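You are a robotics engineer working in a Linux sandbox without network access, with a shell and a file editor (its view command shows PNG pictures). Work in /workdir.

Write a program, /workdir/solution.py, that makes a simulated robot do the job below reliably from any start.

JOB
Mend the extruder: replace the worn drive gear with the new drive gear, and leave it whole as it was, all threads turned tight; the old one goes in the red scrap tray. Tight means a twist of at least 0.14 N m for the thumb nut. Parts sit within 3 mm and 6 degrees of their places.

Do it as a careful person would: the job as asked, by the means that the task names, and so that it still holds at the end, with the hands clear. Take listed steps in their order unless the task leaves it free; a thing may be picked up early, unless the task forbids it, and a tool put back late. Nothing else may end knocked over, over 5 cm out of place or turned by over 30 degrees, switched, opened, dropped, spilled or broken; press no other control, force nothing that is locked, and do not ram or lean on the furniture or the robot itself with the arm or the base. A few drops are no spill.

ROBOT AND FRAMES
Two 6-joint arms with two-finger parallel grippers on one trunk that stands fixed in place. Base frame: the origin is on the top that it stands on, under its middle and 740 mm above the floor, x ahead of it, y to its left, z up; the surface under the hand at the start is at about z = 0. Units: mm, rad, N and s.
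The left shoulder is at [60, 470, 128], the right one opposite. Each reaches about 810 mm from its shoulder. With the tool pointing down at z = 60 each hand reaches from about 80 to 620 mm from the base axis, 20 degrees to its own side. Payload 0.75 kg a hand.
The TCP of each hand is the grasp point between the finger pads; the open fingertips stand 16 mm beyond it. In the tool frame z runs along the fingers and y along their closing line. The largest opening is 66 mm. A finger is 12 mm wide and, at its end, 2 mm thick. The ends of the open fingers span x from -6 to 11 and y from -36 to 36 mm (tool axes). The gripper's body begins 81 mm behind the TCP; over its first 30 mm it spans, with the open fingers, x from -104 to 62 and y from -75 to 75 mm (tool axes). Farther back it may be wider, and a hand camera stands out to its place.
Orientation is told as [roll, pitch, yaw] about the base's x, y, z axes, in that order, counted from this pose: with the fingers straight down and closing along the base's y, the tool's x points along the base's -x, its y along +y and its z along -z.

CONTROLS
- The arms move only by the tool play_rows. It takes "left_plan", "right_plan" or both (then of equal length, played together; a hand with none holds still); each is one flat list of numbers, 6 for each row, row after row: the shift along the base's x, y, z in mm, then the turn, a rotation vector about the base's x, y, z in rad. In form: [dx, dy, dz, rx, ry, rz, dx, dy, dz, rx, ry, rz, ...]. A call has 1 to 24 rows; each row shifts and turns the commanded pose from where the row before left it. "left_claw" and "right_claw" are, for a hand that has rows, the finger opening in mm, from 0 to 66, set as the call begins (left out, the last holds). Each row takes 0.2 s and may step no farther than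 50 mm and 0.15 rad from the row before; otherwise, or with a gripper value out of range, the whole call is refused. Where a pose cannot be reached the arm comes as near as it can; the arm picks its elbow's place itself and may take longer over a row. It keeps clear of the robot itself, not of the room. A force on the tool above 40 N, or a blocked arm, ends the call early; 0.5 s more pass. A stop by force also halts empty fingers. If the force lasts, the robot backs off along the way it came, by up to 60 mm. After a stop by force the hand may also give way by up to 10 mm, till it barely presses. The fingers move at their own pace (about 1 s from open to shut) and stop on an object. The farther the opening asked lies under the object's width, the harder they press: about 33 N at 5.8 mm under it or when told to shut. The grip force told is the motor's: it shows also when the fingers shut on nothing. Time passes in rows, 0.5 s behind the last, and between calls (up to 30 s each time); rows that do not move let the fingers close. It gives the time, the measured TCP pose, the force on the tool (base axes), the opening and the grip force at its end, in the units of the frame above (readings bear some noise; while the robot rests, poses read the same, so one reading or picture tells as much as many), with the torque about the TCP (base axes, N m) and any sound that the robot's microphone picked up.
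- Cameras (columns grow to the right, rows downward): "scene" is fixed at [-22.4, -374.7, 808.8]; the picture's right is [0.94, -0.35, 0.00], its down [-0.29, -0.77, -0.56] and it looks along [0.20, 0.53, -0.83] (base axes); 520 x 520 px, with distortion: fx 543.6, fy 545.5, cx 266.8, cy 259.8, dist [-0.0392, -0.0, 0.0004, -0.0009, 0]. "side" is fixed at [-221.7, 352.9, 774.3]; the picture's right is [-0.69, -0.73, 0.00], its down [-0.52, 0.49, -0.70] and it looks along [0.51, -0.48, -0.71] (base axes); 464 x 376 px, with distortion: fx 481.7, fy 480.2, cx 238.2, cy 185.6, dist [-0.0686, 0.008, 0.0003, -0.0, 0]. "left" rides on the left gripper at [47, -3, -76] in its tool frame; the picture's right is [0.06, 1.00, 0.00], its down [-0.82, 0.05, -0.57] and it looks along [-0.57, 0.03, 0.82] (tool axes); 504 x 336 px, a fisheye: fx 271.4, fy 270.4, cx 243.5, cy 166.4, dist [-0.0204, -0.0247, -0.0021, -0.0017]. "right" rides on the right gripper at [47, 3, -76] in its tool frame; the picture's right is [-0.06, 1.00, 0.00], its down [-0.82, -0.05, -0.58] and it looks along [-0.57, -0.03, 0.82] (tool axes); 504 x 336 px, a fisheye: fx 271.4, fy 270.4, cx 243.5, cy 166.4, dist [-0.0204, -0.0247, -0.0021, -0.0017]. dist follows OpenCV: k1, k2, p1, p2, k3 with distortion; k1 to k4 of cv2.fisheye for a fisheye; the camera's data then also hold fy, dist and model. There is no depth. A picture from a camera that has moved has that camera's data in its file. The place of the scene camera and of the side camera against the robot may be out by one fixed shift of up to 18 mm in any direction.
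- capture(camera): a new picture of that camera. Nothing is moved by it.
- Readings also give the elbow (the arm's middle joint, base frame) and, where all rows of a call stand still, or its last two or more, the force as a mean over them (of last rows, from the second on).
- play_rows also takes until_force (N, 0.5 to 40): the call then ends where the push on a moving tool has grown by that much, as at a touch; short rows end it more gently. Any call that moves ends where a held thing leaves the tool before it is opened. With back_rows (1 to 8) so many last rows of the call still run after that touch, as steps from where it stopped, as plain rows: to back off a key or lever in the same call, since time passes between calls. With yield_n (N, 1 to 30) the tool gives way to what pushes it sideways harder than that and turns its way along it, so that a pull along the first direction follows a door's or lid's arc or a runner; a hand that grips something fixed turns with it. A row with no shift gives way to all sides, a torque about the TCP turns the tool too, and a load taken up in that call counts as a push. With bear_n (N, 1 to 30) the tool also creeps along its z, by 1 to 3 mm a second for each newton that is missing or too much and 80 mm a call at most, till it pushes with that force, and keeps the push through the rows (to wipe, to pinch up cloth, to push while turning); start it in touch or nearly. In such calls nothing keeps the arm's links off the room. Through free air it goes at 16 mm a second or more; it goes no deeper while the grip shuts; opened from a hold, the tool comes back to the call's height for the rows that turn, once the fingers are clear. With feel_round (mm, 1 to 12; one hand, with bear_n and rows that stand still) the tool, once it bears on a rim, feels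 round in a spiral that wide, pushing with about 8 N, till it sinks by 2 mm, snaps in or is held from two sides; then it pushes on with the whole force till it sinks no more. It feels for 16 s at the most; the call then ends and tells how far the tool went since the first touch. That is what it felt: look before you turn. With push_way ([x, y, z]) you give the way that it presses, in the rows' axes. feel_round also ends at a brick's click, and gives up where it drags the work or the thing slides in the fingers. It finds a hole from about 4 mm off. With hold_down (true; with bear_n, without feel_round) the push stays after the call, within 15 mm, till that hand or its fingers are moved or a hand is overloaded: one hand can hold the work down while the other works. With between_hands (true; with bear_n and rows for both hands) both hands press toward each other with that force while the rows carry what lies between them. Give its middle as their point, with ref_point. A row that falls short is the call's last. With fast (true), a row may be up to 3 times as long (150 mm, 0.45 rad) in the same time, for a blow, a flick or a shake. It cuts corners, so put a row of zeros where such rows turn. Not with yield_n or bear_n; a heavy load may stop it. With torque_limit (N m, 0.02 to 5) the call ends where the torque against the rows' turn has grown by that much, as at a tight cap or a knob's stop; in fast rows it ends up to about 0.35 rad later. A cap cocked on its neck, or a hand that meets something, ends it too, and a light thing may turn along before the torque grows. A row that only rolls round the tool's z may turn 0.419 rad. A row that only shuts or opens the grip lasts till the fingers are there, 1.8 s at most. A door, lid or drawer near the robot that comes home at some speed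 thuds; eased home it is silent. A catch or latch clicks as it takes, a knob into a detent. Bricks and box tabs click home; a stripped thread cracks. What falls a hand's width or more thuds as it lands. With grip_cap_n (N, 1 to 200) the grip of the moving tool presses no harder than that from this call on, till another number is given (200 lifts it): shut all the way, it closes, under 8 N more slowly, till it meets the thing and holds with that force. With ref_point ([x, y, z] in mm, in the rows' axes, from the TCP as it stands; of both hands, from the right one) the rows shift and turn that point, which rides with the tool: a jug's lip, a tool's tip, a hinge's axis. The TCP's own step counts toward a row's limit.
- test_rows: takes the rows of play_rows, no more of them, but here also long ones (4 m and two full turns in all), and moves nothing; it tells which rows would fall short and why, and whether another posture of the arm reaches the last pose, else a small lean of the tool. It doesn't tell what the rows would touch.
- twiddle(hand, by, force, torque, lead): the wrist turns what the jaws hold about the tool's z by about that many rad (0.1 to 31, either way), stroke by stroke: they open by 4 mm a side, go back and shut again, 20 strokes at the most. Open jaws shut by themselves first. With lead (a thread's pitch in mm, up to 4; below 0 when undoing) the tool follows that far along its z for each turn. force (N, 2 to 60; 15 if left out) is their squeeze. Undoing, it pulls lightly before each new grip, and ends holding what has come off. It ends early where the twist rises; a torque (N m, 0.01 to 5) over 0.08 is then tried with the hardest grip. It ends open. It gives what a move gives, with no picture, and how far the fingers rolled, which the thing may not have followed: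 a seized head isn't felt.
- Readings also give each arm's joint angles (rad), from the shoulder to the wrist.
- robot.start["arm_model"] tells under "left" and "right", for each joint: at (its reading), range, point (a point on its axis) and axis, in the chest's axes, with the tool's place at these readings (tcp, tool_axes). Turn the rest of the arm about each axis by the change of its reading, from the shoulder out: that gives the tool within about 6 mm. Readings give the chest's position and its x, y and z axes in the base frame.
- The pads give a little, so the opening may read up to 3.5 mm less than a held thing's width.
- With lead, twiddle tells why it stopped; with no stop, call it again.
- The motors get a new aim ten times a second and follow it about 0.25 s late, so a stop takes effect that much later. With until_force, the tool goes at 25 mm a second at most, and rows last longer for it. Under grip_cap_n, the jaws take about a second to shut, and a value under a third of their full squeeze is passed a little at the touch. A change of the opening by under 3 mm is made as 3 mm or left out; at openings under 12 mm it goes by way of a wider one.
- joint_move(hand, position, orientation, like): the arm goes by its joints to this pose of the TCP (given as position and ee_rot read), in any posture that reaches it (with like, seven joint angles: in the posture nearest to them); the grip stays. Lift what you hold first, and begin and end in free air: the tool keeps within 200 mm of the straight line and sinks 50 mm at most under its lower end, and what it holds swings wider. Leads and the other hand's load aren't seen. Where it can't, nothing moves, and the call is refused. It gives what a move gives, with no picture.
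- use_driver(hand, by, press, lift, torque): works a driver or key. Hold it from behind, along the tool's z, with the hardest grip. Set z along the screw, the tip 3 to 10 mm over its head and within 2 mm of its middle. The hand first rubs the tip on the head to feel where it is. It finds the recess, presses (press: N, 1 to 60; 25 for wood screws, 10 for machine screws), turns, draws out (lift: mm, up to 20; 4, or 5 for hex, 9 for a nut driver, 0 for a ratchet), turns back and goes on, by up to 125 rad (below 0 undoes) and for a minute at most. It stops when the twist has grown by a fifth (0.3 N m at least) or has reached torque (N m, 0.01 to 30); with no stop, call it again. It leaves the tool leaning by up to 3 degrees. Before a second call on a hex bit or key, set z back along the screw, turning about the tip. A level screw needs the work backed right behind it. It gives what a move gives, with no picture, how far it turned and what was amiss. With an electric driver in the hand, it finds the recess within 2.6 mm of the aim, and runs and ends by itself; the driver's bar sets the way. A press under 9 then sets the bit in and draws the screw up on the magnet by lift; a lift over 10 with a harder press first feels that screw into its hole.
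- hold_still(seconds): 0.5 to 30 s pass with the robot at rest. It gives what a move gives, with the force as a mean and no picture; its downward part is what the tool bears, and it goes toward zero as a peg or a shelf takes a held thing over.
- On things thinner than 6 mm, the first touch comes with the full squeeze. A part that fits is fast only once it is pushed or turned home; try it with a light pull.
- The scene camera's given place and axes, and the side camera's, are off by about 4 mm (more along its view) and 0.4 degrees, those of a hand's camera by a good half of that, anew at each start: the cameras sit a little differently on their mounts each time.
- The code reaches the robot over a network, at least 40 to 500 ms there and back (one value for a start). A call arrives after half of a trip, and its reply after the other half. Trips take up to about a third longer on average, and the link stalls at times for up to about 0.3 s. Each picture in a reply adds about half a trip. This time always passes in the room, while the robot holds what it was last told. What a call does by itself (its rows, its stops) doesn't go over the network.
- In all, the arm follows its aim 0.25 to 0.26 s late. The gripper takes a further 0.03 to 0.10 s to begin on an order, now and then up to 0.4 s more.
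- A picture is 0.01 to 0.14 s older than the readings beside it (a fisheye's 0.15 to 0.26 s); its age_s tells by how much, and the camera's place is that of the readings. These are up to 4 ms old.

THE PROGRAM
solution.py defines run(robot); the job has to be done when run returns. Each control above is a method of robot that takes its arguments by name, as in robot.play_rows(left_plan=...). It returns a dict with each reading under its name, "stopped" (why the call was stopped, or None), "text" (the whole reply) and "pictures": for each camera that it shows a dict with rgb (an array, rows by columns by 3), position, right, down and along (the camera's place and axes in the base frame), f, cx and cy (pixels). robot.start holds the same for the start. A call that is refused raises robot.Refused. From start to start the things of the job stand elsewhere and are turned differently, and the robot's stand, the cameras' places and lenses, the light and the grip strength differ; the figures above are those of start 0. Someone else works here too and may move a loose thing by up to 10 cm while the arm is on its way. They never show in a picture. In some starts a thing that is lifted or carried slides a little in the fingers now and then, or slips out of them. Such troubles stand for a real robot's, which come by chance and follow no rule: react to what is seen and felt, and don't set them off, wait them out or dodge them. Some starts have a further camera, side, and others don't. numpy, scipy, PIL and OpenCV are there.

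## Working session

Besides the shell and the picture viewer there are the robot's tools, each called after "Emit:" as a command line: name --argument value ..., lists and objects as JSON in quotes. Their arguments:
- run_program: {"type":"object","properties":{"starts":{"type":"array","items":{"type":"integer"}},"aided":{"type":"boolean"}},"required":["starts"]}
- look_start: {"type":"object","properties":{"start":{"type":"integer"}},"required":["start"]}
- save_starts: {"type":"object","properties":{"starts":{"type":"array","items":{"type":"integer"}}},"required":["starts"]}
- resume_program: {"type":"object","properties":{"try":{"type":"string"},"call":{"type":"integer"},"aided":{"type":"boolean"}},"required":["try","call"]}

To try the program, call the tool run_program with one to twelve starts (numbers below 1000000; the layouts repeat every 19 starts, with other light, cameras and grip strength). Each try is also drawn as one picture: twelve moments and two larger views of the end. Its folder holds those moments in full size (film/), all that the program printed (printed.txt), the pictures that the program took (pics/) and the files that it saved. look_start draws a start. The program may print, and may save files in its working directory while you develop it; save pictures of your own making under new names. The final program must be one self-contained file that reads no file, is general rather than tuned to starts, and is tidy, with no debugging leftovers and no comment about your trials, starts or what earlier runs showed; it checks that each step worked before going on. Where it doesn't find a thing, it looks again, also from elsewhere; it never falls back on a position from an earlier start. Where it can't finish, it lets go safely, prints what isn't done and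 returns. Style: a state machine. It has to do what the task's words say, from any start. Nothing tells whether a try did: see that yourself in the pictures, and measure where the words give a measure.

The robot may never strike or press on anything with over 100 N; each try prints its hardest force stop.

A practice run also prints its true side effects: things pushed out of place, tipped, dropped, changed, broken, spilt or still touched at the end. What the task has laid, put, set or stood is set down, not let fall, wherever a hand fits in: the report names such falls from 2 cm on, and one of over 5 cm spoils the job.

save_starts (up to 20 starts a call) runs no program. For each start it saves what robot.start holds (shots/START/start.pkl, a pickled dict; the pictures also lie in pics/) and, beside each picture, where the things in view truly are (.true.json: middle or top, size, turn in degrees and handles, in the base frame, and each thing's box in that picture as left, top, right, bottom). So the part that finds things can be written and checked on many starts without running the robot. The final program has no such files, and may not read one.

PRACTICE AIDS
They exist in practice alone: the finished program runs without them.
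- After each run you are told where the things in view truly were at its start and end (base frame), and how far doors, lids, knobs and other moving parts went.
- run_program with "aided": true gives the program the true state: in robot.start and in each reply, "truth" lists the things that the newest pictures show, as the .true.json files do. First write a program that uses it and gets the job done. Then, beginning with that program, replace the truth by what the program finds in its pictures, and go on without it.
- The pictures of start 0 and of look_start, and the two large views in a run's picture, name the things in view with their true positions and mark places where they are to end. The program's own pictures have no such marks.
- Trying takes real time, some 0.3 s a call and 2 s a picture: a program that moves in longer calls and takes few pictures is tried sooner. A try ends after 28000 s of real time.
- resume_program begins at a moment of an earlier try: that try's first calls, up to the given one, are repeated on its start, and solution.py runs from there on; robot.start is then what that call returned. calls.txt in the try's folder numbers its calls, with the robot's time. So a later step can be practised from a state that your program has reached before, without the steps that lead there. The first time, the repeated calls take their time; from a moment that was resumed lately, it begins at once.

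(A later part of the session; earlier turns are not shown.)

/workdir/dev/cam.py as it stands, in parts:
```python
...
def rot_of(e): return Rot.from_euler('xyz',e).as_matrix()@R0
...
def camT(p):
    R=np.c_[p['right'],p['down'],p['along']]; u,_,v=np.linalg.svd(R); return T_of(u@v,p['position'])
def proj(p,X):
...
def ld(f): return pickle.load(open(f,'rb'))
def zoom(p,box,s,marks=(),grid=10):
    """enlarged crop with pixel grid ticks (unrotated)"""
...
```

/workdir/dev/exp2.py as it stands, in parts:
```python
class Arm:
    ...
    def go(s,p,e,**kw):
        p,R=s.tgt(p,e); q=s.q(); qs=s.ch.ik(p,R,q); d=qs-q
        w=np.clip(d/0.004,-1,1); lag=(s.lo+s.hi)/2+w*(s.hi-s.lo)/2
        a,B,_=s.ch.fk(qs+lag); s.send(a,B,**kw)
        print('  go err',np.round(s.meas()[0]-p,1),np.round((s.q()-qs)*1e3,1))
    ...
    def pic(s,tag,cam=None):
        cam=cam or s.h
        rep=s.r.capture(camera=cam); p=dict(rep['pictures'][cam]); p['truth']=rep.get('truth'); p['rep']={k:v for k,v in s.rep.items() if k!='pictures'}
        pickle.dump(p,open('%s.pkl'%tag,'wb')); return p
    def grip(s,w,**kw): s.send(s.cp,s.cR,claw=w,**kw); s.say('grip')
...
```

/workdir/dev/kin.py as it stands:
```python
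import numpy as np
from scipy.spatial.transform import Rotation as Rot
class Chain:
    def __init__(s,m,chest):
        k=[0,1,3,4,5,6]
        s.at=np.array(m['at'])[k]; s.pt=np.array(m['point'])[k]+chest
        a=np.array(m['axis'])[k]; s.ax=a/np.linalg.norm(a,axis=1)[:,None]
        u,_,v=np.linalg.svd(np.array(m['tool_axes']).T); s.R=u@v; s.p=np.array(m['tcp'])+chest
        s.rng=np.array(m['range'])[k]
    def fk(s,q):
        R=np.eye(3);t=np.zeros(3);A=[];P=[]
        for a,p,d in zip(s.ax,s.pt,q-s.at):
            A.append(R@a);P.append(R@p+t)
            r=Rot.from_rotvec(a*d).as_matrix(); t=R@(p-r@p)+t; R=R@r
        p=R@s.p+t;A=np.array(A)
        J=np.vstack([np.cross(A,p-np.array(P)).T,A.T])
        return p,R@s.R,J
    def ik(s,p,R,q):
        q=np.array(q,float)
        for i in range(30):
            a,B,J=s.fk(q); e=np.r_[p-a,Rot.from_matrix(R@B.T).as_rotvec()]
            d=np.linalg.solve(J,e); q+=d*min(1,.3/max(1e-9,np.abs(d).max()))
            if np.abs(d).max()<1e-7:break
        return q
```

View /tmp/v.png

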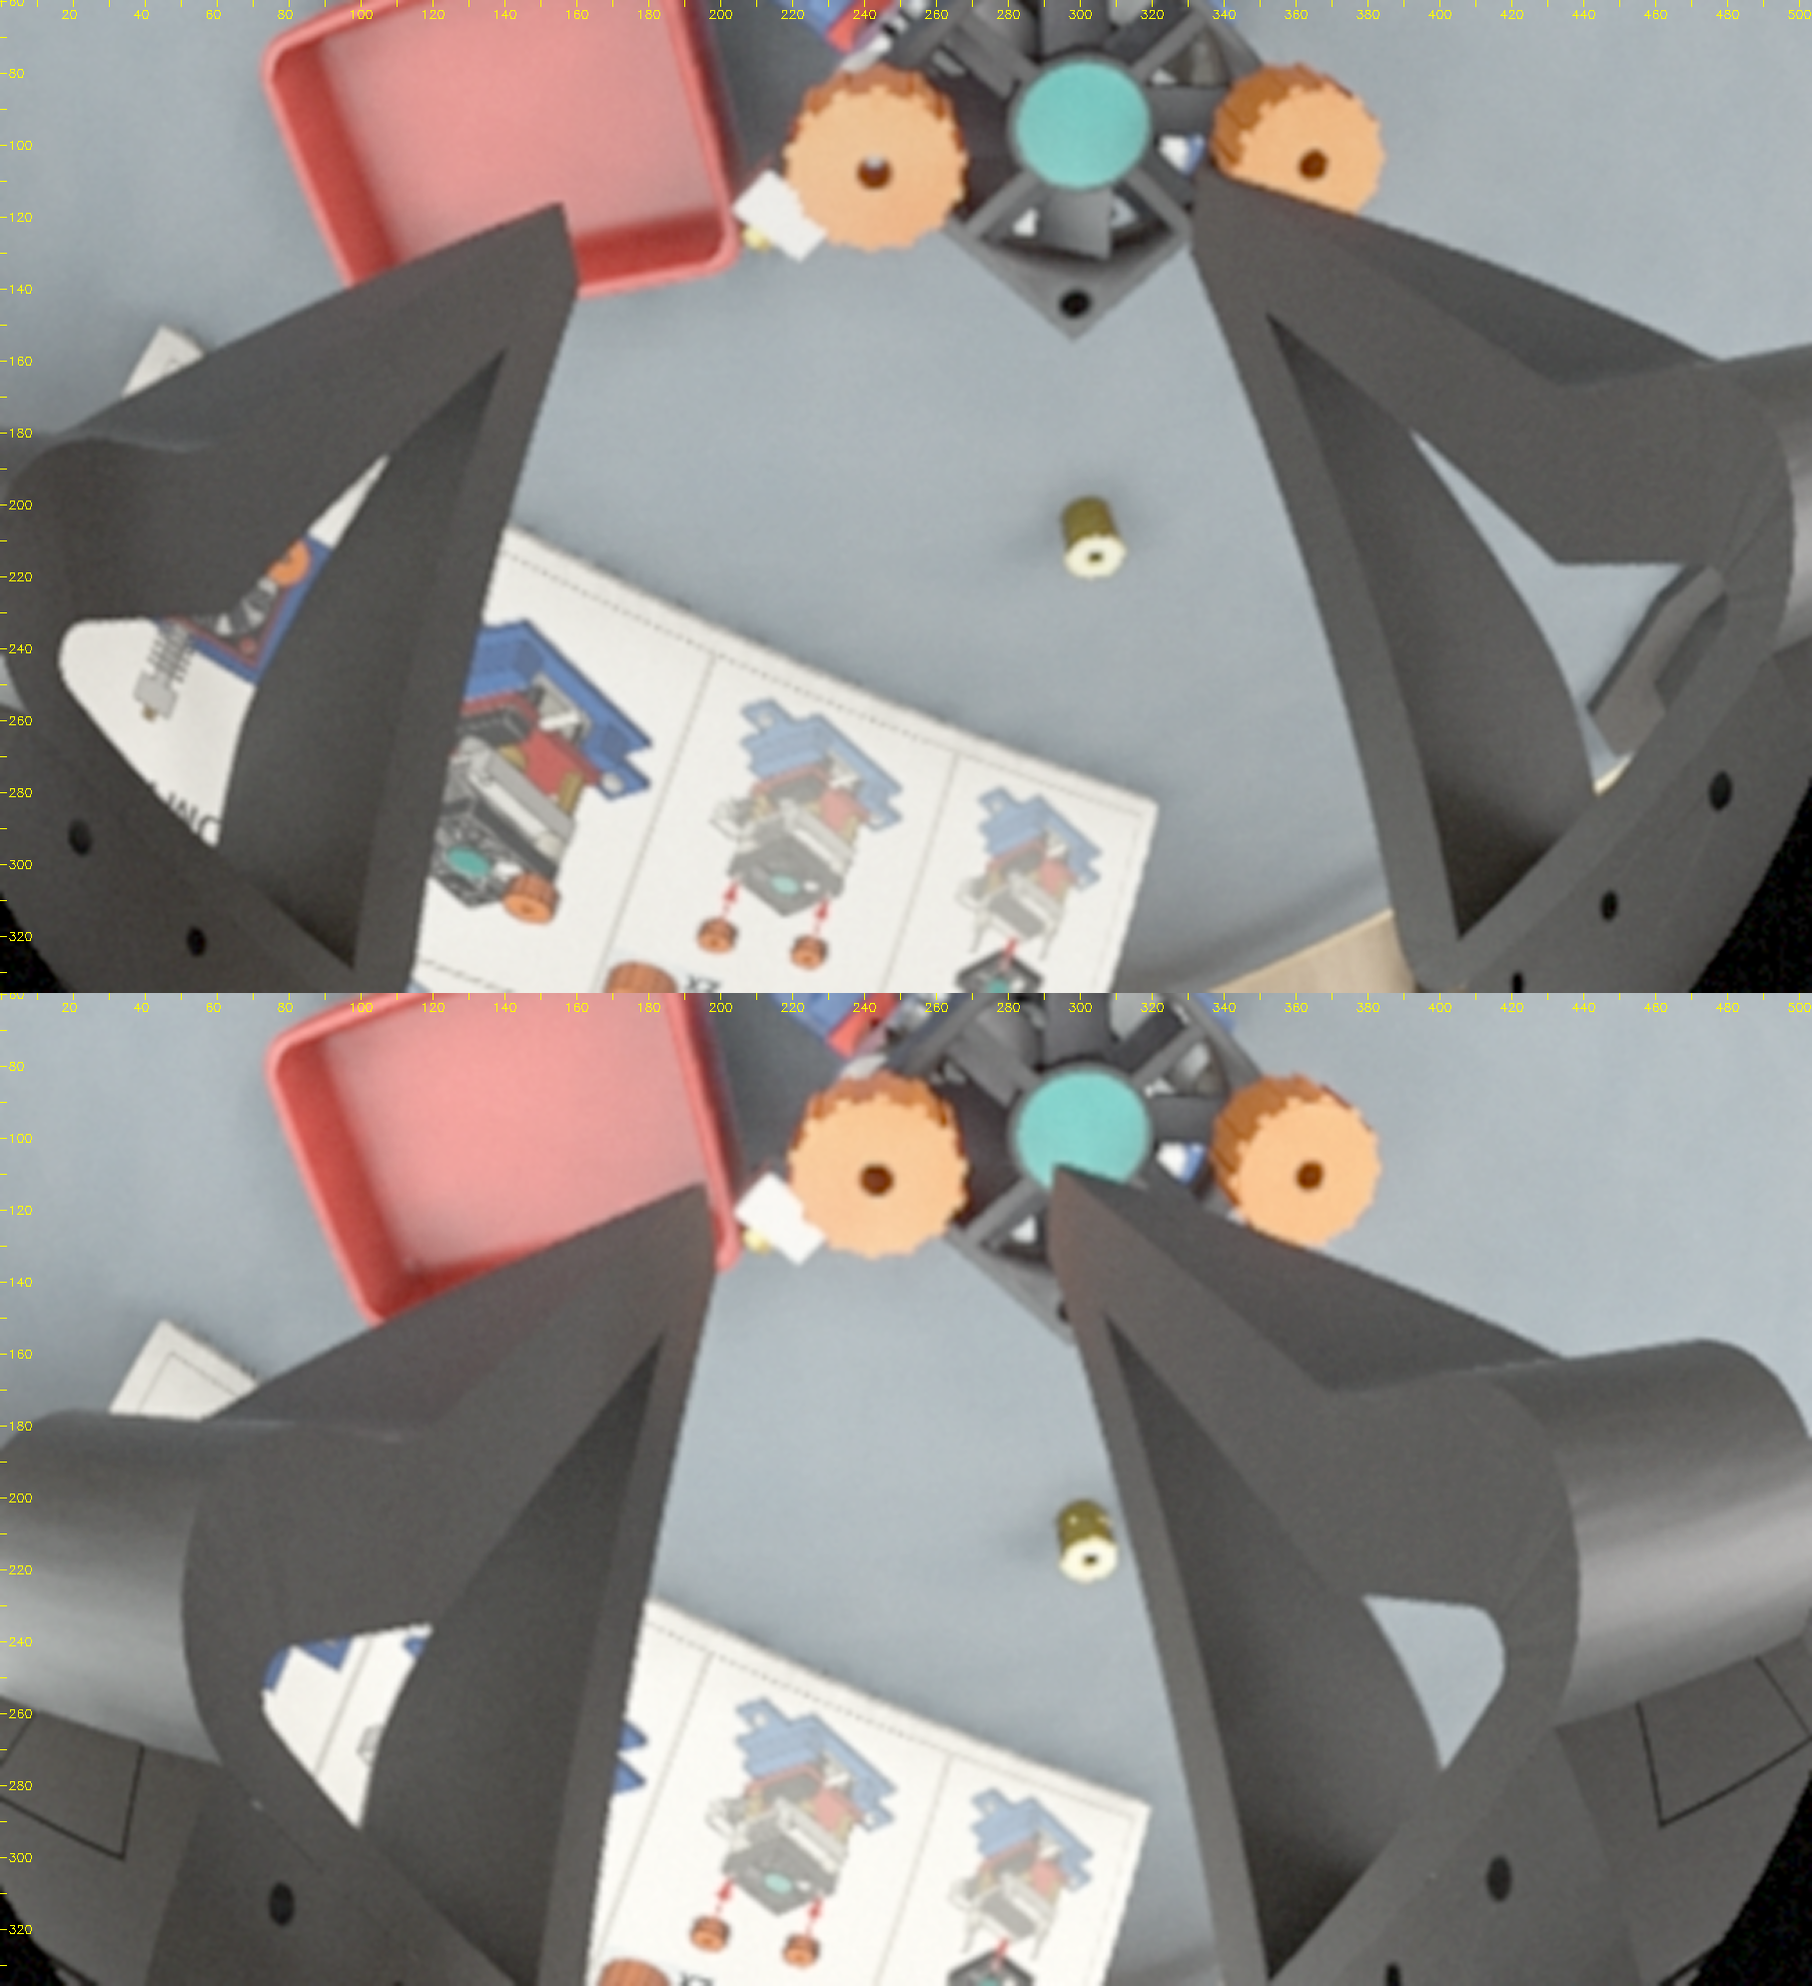

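View /tmp/w.png

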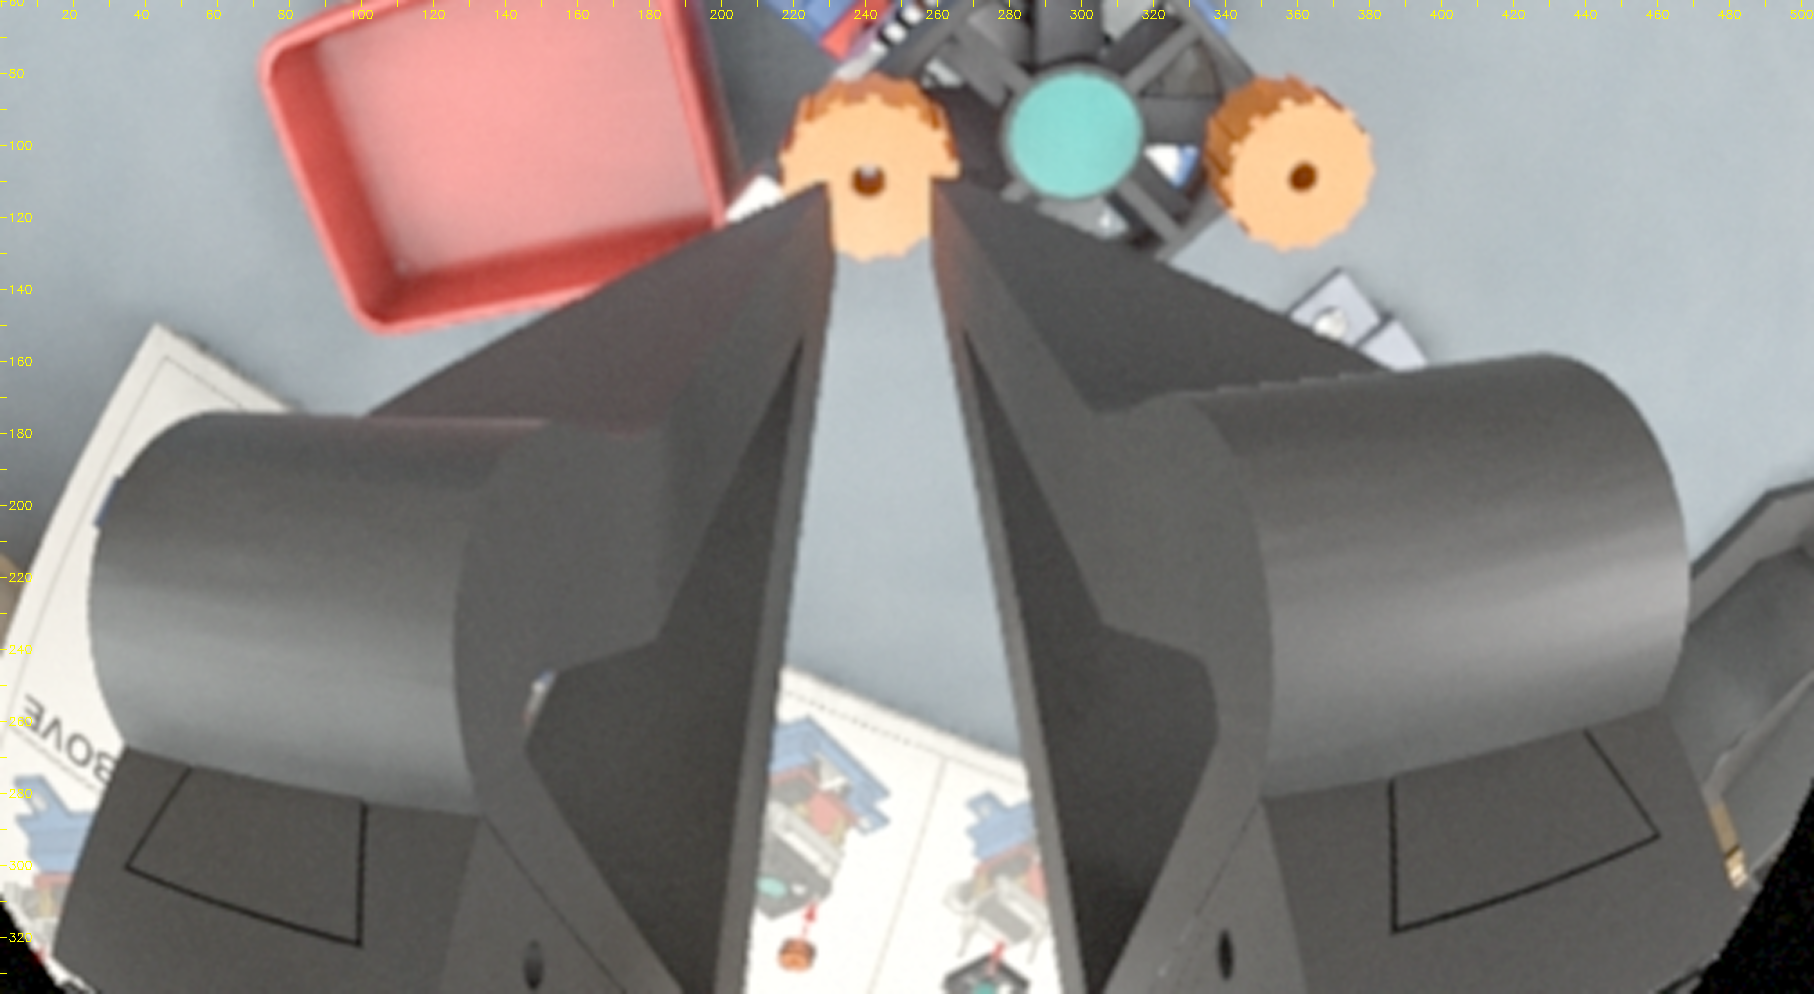

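```bash
mkdir -p /workdir/src; cd /workdir/src; cat > p00_head.py <<'EOF'
import numpy as np
import cv2
from scipy import ndimage
from scipy.spatial.transform import Rotation

DEG = np.pi / 180
UP = np.array([0.0, 0.0, 1.0])
TOOL_DOWN = np.diag([-1.0, 1.0, -1.0])


# ---------------------------------------------------------------- poses

def turn(vector):
    return Rotation.from_rotvec(np.asarray(vector, float)).as_matrix()


def turn_of(matrix):
    return Rotation.from_matrix(matrix).as_rotvec()


def pose(position=(0, 0, 0), rotation=None):
    T = np.eye(4)
    T[:3, 3] = position
    if rotation is not None:
        T[:3, :3] = rotation
    return T


def inverse(T):
    return pose(-T[:3, :3].T @ T[:3, 3], T[:3, :3].T)


def place(T, points):
    return np.asarray(points, float) @ T[:3, :3].T + T[:3, 3]


def nearest_rotation(matrix):
    u, _, v = np.linalg.svd(matrix)
    return u @ v


def unit(v):
    v = np.asarray(v, float)
    return v / (np.linalg.norm(v, axis=-1, keepdims=True) + 1e-12)


def yaw_turn(angle):
    return turn([0, 0, angle])


def wrap(angle, period=2 * np.pi):
    return (angle + period / 2) % period - period / 2


def difference(A, B):
    """The shift and the turn, in the parent's axes, that take pose B to pose A."""
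    return np.r_[A[:3, 3] - B[:3, 3], turn_of(A[:3, :3] @ B[:3, :3].T)]


def moved(T, step):
    return pose(T[:3, 3] + step[:3], turn(step[3:]) @ T[:3, :3])

EOF
cat > p10_view.py <<'EOF'

# ---------------------------------------------------------------- pictures

def ramp(value, low, high):
    return np.clip((value - low) / (high - low), 0, 1)


class View:
    """One picture with its lens; `told` is the camera's pose as the robot gives it."""

    def __init__(self, picture):
        self.rgb = np.asarray(picture["rgb"], np.float32)
        self.height, self.width = self.rgb.shape[:2]
        self.focal = np.array([picture["f"], picture.get("fy", picture["f"])], float)
        self.centre = np.array([picture["cx"], picture["cy"]], float)
        self.dist = np.asarray(picture.get("dist", np.zeros(5)), float)
        self.fisheye = picture.get("model") == "fisheye"
        axes = np.c_[picture["right"], picture["down"], picture["along"]]
        self.told = pose(picture["position"], nearest_rotation(axes))
        self.smooth = cv2.GaussianBlur(self.rgb, (0, 0), 0.6)
        self.hidden = np.zeros((self.height, self.width), bool)
        self.colours = self.colour_maps()

    def project(self, X):
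        X = np.atleast_2d(X)
        k = self.dist
        if self.fisheye:
            r = np.hypot(X[:, 0], X[:, 1]) + 1e-12
            angle = np.minimum(np.arctan2(r, X[:, 2]), 1.3)
            a2 = angle * angle
            flat = X[:, :2] * (angle * (1 + a2 * (k[0] + a2 * (k[1] + a2 * (k[2] + a2 * k[3])))) / r)[:, None]
        else:
            x, y = (X[:, :2] / np.maximum(X[:, 2:], 1e-6)).T
            r2 = np.minimum(x * x + y * y, 1.5)
            s = 1 + r2 * (k[0] + r2 * (k[1] + r2 * k[4]))
            flat = np.c_[x * s + 2 * k[2] * x * y + k[3] * (r2 + 2 * x * x),
                         y * s + k[2] * (r2 + 2 * y * y) + 2 * k[3] * x * y]
        return flat * self.focal + self.centre

    def rays(self, pixels):
        flat = (np.atleast_2d(np.asarray(pixels, float)) - self.centre) / self.focal
        k = self.dist
        if self.fisheye:
            r = np.linalg.norm(flat, axis=1) + 1e-12
            angle = r.copy()
            for _ in range(8):
                a2 = np.minimum(angle * angle, 1.7)
                angle = r / (1 + a2 * (k[0] + a2 * (k[1] + a2 * (k[2] + a2 * k[3]))))
            return np.c_[flat * (np.sin(angle) / r)[:, None], np.cos(angle)]
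        plain = cv2.undistortPoints(flat[:, None], np.eye(3), k)[:, 0]
        return unit(np.c_[plain, np.ones(len(plain))])

    def sample(self, image, pixels):
        """Bilinear samples of an image at an (n, m, 2) array of pixels."""
        at = np.asarray(pixels, np.float32)
        return cv2.remap(image, at[..., 0], at[..., 1], cv2.INTER_LINEAR, borderMode=cv2.BORDER_REPLICATE)

    def shows(self, pixels, margin=3):
        u, v = np.round(pixels).astype(int).T
        inside = (u >= margin) & (v >= margin) & (u < self.width - margin) & (v < self.height - margin)
        return inside & ~self.hidden[np.clip(v, 0, self.height - 1), np.clip(u, 0, self.width - 1)]

    def colour_maps(self):
        """How much each pixel looks like each material, from 0 to 1."""
        log = np.log(self.smooth + 10)
        red, green, blue = log[..., 0], log[..., 1], log[..., 2]
        light = np.log(self.smooth.max(axis=2) + 10)
        mat = (blue - red > -0.08) & (blue - red < 0.55) & (light > np.percentile(light, 35))
        self.mat = np.median(log[mat] if mat.sum() > 500 else log.reshape(-1, 3), axis=0)
        rg, bg = red - green, blue - green
        bright = light - self.mat.max()
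        return {
            "blue": ramp(blue - red - (self.mat[2] - self.mat[0]), 0.2, 0.55) * ramp(bg, 0.15, 0.3),
            "red": ramp(rg, 0.3, 0.6) * ramp(bg, -0.45, -0.25),
            "orange": ramp(rg, 0.1, 0.25) * ramp(-bg, 0.15, 0.35),
            "gold": ramp(-bg, 0.15, 0.45) * ramp(-rg, -0.55, -0.35),
            "teal": ramp(-rg, 0.3, 0.55) * ramp(-bg, -0.25, -0.1),
            "black": ramp(-bright, 0.3, 0.9),
            "white": ramp(bright, -0.1, 0.35) * ramp(-np.abs(red - blue), -0.45, -0.3),
        }


# ---------------------------------------------------------------- shapes

class Shape:
    """A rigid thing made of boxes (material, x0, x1, y0, y1, z0, z1), upright rods
    (material, x, y, radius, z0, z1) and round marks on level faces (material, x, y, radius, z).
    Solids of the material "cover" only hide what lies behind them."""

    def __init__(self, boxes=(), rods=(), marks=(), spacing=1.2):
        self.boxes, self.rods, self.marks, self.spacing = list(boxes), list(rods), list(marks), spacing
        self.materials = [solid[0] for solid in self.boxes + self.rods + self.marks]
        self.box_array = np.array([b[1:] for b in self.boxes], float).reshape(-1, 3, 2)
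        self.rod_array = np.array([r[1:] for r in self.rods], float).reshape(-1, 5)
        self.fixed_edges = None

    def __add__(self, other):
        return Shape(self.boxes + other.boxes, self.rods + other.rods, self.marks + other.marks, self.spacing)

    def shifted(self, x, y, z):
        return Shape([(m, a + x, b + x, c + y, d + y, e + z, f + z) for m, a, b, c, d, e, f in self.boxes],
                     [(m, a + x, b + y, r, e + z, f + z) for m, a, b, r, e, f in self.rods],
                     [(m, a + x, b + y, r, e + z) for m, a, b, r, e in self.marks], self.spacing)

    def line(self, a, b):
        a, b = np.asarray(a, float), np.asarray(b, float)
        count = max(1, int(np.linalg.norm(b - a) / self.spacing))
        points = a + (b - a) * ((np.arange(count) + 0.5) / count)[:, None]
        return np.c_[points, np.tile(unit(b - a), (count, 1))]

    def circle(self, x, y, radius, z):
        angle = np.linspace(0, 2 * np.pi, max(16, int(2 * np.pi * radius / self.spacing)), endpoint=False)
        c, s, one = np.cos(angle), np.sin(angle), np.ones_like(angle)
        return np.c_[x + radius * c, y + radius * s, z * one, -s, c, 0 * one]

    def edges(self, eye):
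        """Points and tangents, as rows of six, along every edge and outline seen from `eye`."""
        if self.fixed_edges is None:
            found = [self.circle(*mark[1:]) for mark in self.marks]
            for box, limits in zip(self.boxes, self.box_array):
                for axis in range(3 if box[0] != "cover" else 0):
                    for i in (0, 1):
                        for j in (0, 1):
                            ends = np.zeros((2, 3))
                            ends[:, axis] = limits[axis]
                            ends[:, (axis + 1) % 3] = limits[(axis + 1) % 3, i]
                            ends[:, (axis + 2) % 3] = limits[(axis + 2) % 3, j]
                            found.append(self.line(*ends))
            for material, x, y, radius, low, high in self.rods:
                if material != "cover":
                    found += [self.circle(x, y, radius, low), self.circle(x, y, radius, high)]
            self.fixed_edges = found
        found = list(self.fixed_edges)
        for material, x, y, radius, low, high in self.rods:
            distance = np.hypot(eye[0] - x, eye[1] - y)
            if material != "cover" and distance > radius * 1.2:
                for sign in (-1, 1):
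                    angle = np.arctan2(eye[1] - y, eye[0] - x) + sign * np.arccos(radius / distance)
                    u, v = x + radius * np.cos(angle), y + radius * np.sin(angle)
                    found.append(self.line((u, v, low), (u, v, high)))
        return np.vstack(found)

    def cast(self, eye, rays):
        """For each ray: the distance to the first hit, the solid (-1 for none) and its face."""
        count = len(rays)
        safe = np.where(np.abs(rays) < 1e-9, 1e-9, rays)
        reach, faces = [np.full((count, 1), 1e8)], [np.zeros((count, 1), int)]
        if self.boxes:
            t = (self.box_array[None] - eye[None, None, :, None]) / safe[:, None, :, None]
            enter, leave = np.minimum(t[..., 0], t[..., 1]), np.maximum(t[..., 0], t[..., 1]).min(axis=2)
            first = enter.max(axis=2)
            reach.append(np.where((first < leave) & (first > 0), first, 1e9))
            faces.append(enter.argmax(axis=2))
        if self.rods:
            x, y, radius, low, high = self.rod_array.T
            dx, dy = eye[0] - x, eye[1] - y
            a = safe[:, :1] ** 2 + safe[:, 1:2] ** 2
            b = safe[:, :1] * dx + safe[:, 1:2] * dy
            root = b * b - a * (dx * dx + dy * dy - radius ** 2)
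            half = np.sqrt(np.maximum(root, 0))
            t0, t1 = (low - eye[2]) / safe[:, 2:], (high - eye[2]) / safe[:, 2:]
            wall, cap = (-b - half) / a, np.minimum(t0, t1)
            first, leave = np.maximum(wall, cap), np.minimum((-b + half) / a, np.maximum(t0, t1))
            reach.append(np.where((root > 0) & (first < leave) & (first > 0), first, 1e9))
            faces.append(np.where(cap > wall, 2, 3))
        reach, faces = np.hstack(reach), np.hstack(faces)
        column, rows = reach.argmin(axis=1), np.arange(count)
        distance, face, solid = reach[rows, column], faces[rows, column], column - 1
        hit = eye + rays * distance[:, None]
        for i, (_, x, y, radius, z) in enumerate(self.marks):
            on = (np.abs(hit[:, 2] - z) < 0.05) & (np.hypot(hit[:, 0] - x, hit[:, 1] - y) < radius)
            solid[on] = len(self.boxes) + len(self.rods) + i
        return distance, solid, face


class Outline:
    """The edges of a shape that a camera should see, with the materials on their two sides."""

    def __init__(self, view, shape, seen, covers=()):
        back = inverse(seen)
        eye = back[:3, 3]
        edges = shape.edges(eye)
        pixels, normals = pixel_normals(view, seen, edges)
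        keep = view.shows(pixels) & (place(seen, edges[:, :3])[:, 2] > 10)
        edges, pixels, normals = edges[keep], pixels[keep], normals[keep]
        own = np.linalg.norm(edges[:, :3] - eye, axis=1)
        keep = shape.cast(eye, unit(edges[:, :3] - eye))[0] > own - 0.4
        edges, pixels, normals, own = edges[keep], pixels[keep], normals[keep], own[keep]
        names = np.array(shape.materials + ["ground"])
        sides, keep = [], np.ones(len(edges), bool)
        for offset in (-0.4, 0.4, -2.4, 2.4):
            rays = view.rays(pixels + offset * normals)
            distance, solid, face = shape.cast(eye, rays @ back[:3, :3].T)
            sides.append((names[solid], face, distance))
            for cover, where in covers:
                local = inverse(where)
                wide = view.rays(pixels + 1.5 * offset * normals) @ local[:3, :3].T
                keep &= cover.cast(local[:3, 3], wide)[0] > own + 1

        def alike(a, b):
            return (a[0] == b[0]) & (a[1] == b[1])

        keep &= ~alike(sides[0], sides[1])
        for material, _, distance in sides:
            keep &= ~((material == "cover") & (distance < own + 3))
        self.edges = edges[keep]
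        self.before, self.after = sides[0][0][keep], sides[1][0][keep]
        clear = (alike(sides[0], sides[2]) & alike(sides[1], sides[3]))[keep]
        self.weights = np.where(clear, 1.0, 0.3) * np.where(self.before == self.after, 0.5, 1.0)


def pixel_normals(view, seen, edges):
    pixels = view.project(place(seen, edges[:, :3]))
    along = unit(view.project(place(seen, edges[:, :3] + 0.05 * edges[:, 3:])) - pixels)
    return pixels, np.c_[-along[:, 1], along[:, 0]]


def edge_strength(view, outline, pixels, normals, offsets):
    """How well the picture shows the expected edge at each offset along each normal."""
    at = pixels[:, None] + normals[:, None] * offsets[None, :, None]
    across, along = normals[:, None], np.c_[normals[:, 1], -normals[:, 0]][:, None]
    step = sum(view.sample(view.smooth, at + 0.7 * across + k * along)
               - view.sample(view.smooth, at - 0.7 * across + k * along) for k in (-1, 0, 1)) / 3
    size = np.linalg.norm(step, axis=2)
    level = np.linalg.norm(view.sample(view.smooth, at), axis=2)
    agreement, known = np.zeros_like(size), np.zeros(len(pixels), bool)
    for material, colour in view.colours.items():
        sign = (outline.after == material).astype(float) - (outline.before == material)
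        rows = sign != 0
        if rows.any():
            change = (view.sample(colour, at[rows] + 2 * across[rows])
                      - view.sample(colour, at[rows] - 2 * across[rows]))
            agreement[rows] += sign[rows, None] * change
            known |= rows
    fitting = np.where(known[:, None], 0.1 + 0.9 * ramp(agreement, -0.1, 0.4), 0.6)
    return size, fitting * size / (size + 5 + 0.04 * level)


def match_edges(view, outline, pixels, normals, radius):
    """The offset along each normal to the most likely edge, and the trust in it from 0 to 1."""
    offsets = np.arange(-np.ceil(radius) - 1, np.ceil(radius) + 1.01, 0.5)
    size, strength = edge_strength(view, outline, pixels, normals, offsets)
    left, middle, right = size[:, :-2], size[:, 1:-1], size[:, 2:]
    score = np.where((middle >= left) & (middle > right), strength[:, 1:-1], 0)
    best = (score * np.exp(-0.5 * (offsets[1:-1] / (0.7 * radius)) ** 2)).argmax(axis=1)
    rows = np.arange(len(pixels))
    a, b, c = left[rows, best], middle[rows, best], right[rows, best]
    finer = np.clip(0.5 * (a - c) / np.minimum(a - 2 * b + c, -1e-6), -0.5, 0.5)
    return offsets[1:-1][best] + 0.5 * finer, score[rows, best]


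def pose_slopes(view, seen, points, pixels, normals, pivot):
    """The change of each edge's offset with a shift of the shape and with a turn about the pivot."""
    X = place(seen, points)
    gradient = np.stack([((view.project(X + 0.01 * e) - pixels) * normals).sum(axis=1) / 0.01
                         for e in np.eye(3)], axis=1)
    return np.c_[gradient, np.cross(X - pivot, gradient)]


class Fit:
    """A shape's pose in a camera's frame, how well it is known, and the share of edges that agree."""

    def __init__(self, seen, information, agreement, count):
        self.seen, self.information, self.agreement, self.count = seen, information, agreement, count


def doubt(shift, tilt, axes):
    """Information matrix for deviations (mm, degrees) that are given along the columns of `axes`."""
    sigma = np.r_[np.broadcast_to(shift, 3), np.broadcast_to(tilt, 3) * DEG]
    both = np.kron(np.eye(2), axes)
    return both @ np.diag(sigma ** -2.0) @ both.T


def refine(view, outline, start, expected, prior, radii, pivot=(0, 0, 0)):
    """Pulls an outline onto the picture's edges, held back by the prior round the expected pose."""
    shift = pose(pivot)
    current, expected = start @ shift, expected @ shift
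    information, trust, offset = prior, np.zeros(1), np.zeros(1)
    count = len(outline.edges)
    for radius in radii if count >= 8 else ():
        seen = current @ inverse(shift)
        pixels, normals = pixel_normals(view, seen, outline.edges)
        offset, trust = match_edges(view, outline, pixels, normals, radius)
        slopes = pose_slopes(view, seen, outline.edges[:, :3], pixels, normals, current[:3, 3])
        step = np.zeros(6)
        for scale in (0.6 * radius, 0.35 * radius, 0.25 * radius):
            scale = max(scale, 0.5)
            weight = outline.weights * trust / (1 + ((offset - slopes @ step) / scale) ** 2) ** 2 / (2 * scale) ** 2
            information = slopes.T @ (slopes * weight[:, None])
            step = np.linalg.solve(information + prior,
                                   slopes.T @ (weight * offset) + prior @ difference(expected, current))
        current, offset = moved(current, step), offset - slopes @ step
    agreement = np.average(ramp(trust, 0.1, 0.5) * (np.abs(offset) < 1.0), weights=outline.weights) if count >= 8 else 0.0
    return Fit(current @ inverse(shift), information, agreement, count)


def best_shifts(view, outline, seen, reach, count):
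    """The shifts in the picture, up to `reach` pixels, at which the outline lies best on edges."""
    pixels, normals = pixel_normals(view, seen, outline.edges)
    span = np.arange(-reach, reach + 0.01, 1.0)
    grid = np.stack(np.meshgrid(span, span), axis=-1)
    total = np.zeros(grid.shape[:2])
    stride = max(1, len(pixels) // 250)
    images = dict(view.colours, any=view.smooth)
    for i in range(0, len(pixels), stride):
        at = grid + pixels[i]
        score, known = 0, False
        for sign, material in ((-1, outline.before[i]), (1, outline.after[i])):
            if material in images and outline.before[i] != outline.after[i]:
                score = score + sign * (view.sample(images[material], at + 1.5 * normals[i])
                                        - view.sample(images[material], at - 1.5 * normals[i]))
                known = True
        size = np.linalg.norm(view.sample(view.smooth, at + normals[i]) - view.sample(view.smooth, at - normals[i]), axis=2)
        total += outline.weights[i] * (0.5 * size / (size + 20) + (np.clip(score, -0.3, 0.7) if known else 0))
    total = cv2.GaussianBlur(total, (0, 0), 1.0)
    peaks = np.argwhere(total == ndimage.maximum_filter(total, 5))
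    peaks = sorted(peaks, key=lambda p: -total[p[0], p[1]])[:count]
    return [grid[r, c] for r, c in peaks]


def fit_shape(view, shape, expected, prior, reach=0, covers=(), pivot=(0, 0, 0), tries=2):
    """Finds a shape near its expected pose in the camera's frame, searching `reach` pixels round."""
    starts = [expected]
    outline = Outline(view, shape, expected, covers)
    if reach and len(outline.edges) >= 8:
        middle = place(expected, pivot)
        pixel = view.project(middle)
        starts = [pose(view.rays(pixel + shift)[0] * np.linalg.norm(middle) - middle) @ expected
                  for shift in best_shifts(view, outline, expected, reach, tries)]
    fits = []
    for start in starts:
        rough = refine(view, Outline(view, shape, start, covers) if reach else outline,
                       start, expected, prior, (6, 5, 4, 3) if reach > 8 else (4, 3), pivot)
        fits.append(refine(view, Outline(view, shape, rough.seen, covers),
                           rough.seen, expected, prior, (3, 2, 2), pivot))
    return max(fits, key=lambda fit: fit.agreement)

EOF
cat > /workdir/dev/lib.py <<'EOF'
import sys,glob,pickle,os
sys.path.insert(0,'/workdir/dev')
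from cam import zoom,save,ld,rot_of
_src=''.join(open(f).read() for f in sorted(glob.glob('/workdir/src/p[0-9]*.py')))
open('/tmp/_all.py','w').write(_src)
exec(compile(_src,'/tmp/_all.py','exec'),globals())
np.set_printoptions(suppress=True,linewidth=200,precision=2)
def overlay(view,items,box=None,s=3,gamma=.8):
    """items: (shape,seen,covers)"""
    marks=[];allp=[]
    for it in items:
        o=Outline(view,*it) if not isinstance(it[0],Outline) else it[0]
        if len(o.edges)==0: continue
        px,n=pixel_normals(view,it[1],o.edges); off,tr=match_edges(view,o,px,n,2)
        good=(np.abs(off)<1)&(tr>.25)
        marks+=[(px[good],(0,255,0),.8),(px[~good],(255,0,255),.8)]; allp.append(px)
    if box is None:
        a=np.vstack(allp) if allp else np.array([[0,0],[view.width,view.height]]); box=(max(0,int(a[:,0].min())-15),max(0,int(a[:,1].min())-15),min(view.width,int(a[:,0].max())+15),min(view.height,int(a[:,1].max())+15))
    return zoom({'rgb':(255*(view.rgb/255)**gamma).astype('uint8')},box,s,marks)
EOF
cat > /tmp/t.py <<'EOF'
import sys; sys.path.insert(0,'/workdir/dev')
from lib import *
from scipy.optimize import least_squares
obs={66:dict(Ln=(564,204),Lf=(578,294),Rn=(1202,170),Rf=(1192,250),Lh=(80,838),Rh=(1722,791)),
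35:dict(Ln=(706,192),Lf=(716,272),Rn=(1055,170),Rf=(1050,252),Lh=(281,911),Rh=(1500,886)),
10:dict(Ln=(829,180),Lf=(835,258),Rn=(932,176),Rf=(932,254),Lh=(533,966),Rh=(1226,955))}
ln={66:dict(Li=(412,992),Ri=(1416,992),Li2=(507,525),Ro=(1722,362),Lo=(62,432)),35:dict(Li=(586,992),Ri=(1240,992),Ro=(1568,365),Lo=(205,427)),10:dict(Li=(745,992),Ri=(1085,992),Lo=(362,414),Ro=(1388,372))}
p=ld('/workdir/runs/005_start0/b_w66.pkl'); v=View(p); r=p['rep']
M=inverse(pose(r['right_position'],rot_of(r['right_ee_rot'])))@v.told
print(M)
def res(x):
    out=[];Mi=inverse(moved(M,np.r_[0,x[9],0,0,0,0]))
    for w,o in obs.items():
        for k,(X,Y) in o.items():
            P=x[{'n':0,'f':3,'h':6}[k[1]]:][:3]+[0,w/2,0]; P=P*[1,-1 if k[0]=='L' else 1,1]
            out+=list(v.project(place(Mi,P))[0]-[X/3.6-.5,Y/3.6-.5+60])
        for k,(X,Y) in ln[w].items():
            a=(x[3:6] if k[1]=='i' else x[:3])+[0,w/2,0]; b=(np.r_[x[10:12],-50] if k[1]=='i' else np.r_[x[12:14],-20])+[0,w/2,0]
            sg=[1,-1 if k[0]=='L' else 1,1]; n=unit(np.cross(place(Mi,a*sg),place(Mi,b*sg)))
            out.append(271*n@v.rays([X/3.6-.5,Y/3.6-.5+60])[0])
    return np.array(out)
s=least_squares(res,np.r_[5,0,16,-5,0,16,10,20,-50,0,-10,2,10,20]); print(s.x,np.abs(s.fun).max(),np.abs(s.fun).mean())
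EOF
python3 /tmp/t.py
```

```text
[[ -0.06  -0.82  -0.57  46.73]
 [  1.    -0.05  -0.03   3.42]
 [ -0.    -0.58   0.82 -76.26]
 [  0.     0.     0.     1.  ]]
[  8.4    0.19  14.26  -0.58  -0.    13.32  12.09   7.91 -64.31  -1.27 -26.51   7.77  15.48  14.97] 3.5529009919096666 0.5772814169630999
```

```bash
cd /workdir; cat dev/exp_base.py dev/kin.py dev/exp2.py > solution.py; cat >> solution.py <<'EOF'
def run(robot):
    np.set_printoptions(suppress=True,linewidth=200)
    T={t['name']:t for t in robot.start['truth']}
    c=np.array(T['cooling fan']['centre']); c[2]=0
    pickle.dump((c,robot.start['arm_model']),open('info.pkl','wb'))
    arms={h:Arm(robot,h) for h in('left','right')}
    sg={'left':1,'right':-1}
    for h,A in arms.items(): A.go([250,330*sg[h],240],[0,0,0])
    for h,A in arms.items():
        s=sg[h]
        for w in (66,30,8):
            A.grip(w); A.pic(f'{h}_w{w}')
        A.grip(66)
        if np.hypot(c[0]-60,c[1]-470*s)<545:
            A.go(c+[0,s*40,200],[0,0,-s*.8]); A.pic(f'{h}_e0')
            for i,y in enumerate([-.8,0,-1.57,-2.4]):
                A.go(c+[0,0,135],[0,0,s*y]); A.pic(f'{h}_e{i+1}')
            A.go(c+[0,s*70,120],[0,-.5,-s*1.57]); A.pic(f'{h}_e5')
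            A.go(c+[0,s*70,200],[0,0,-s*.8])
        A.go([250,330*s,240],[0,0,0])
EOF
```

```text
(no output)
```

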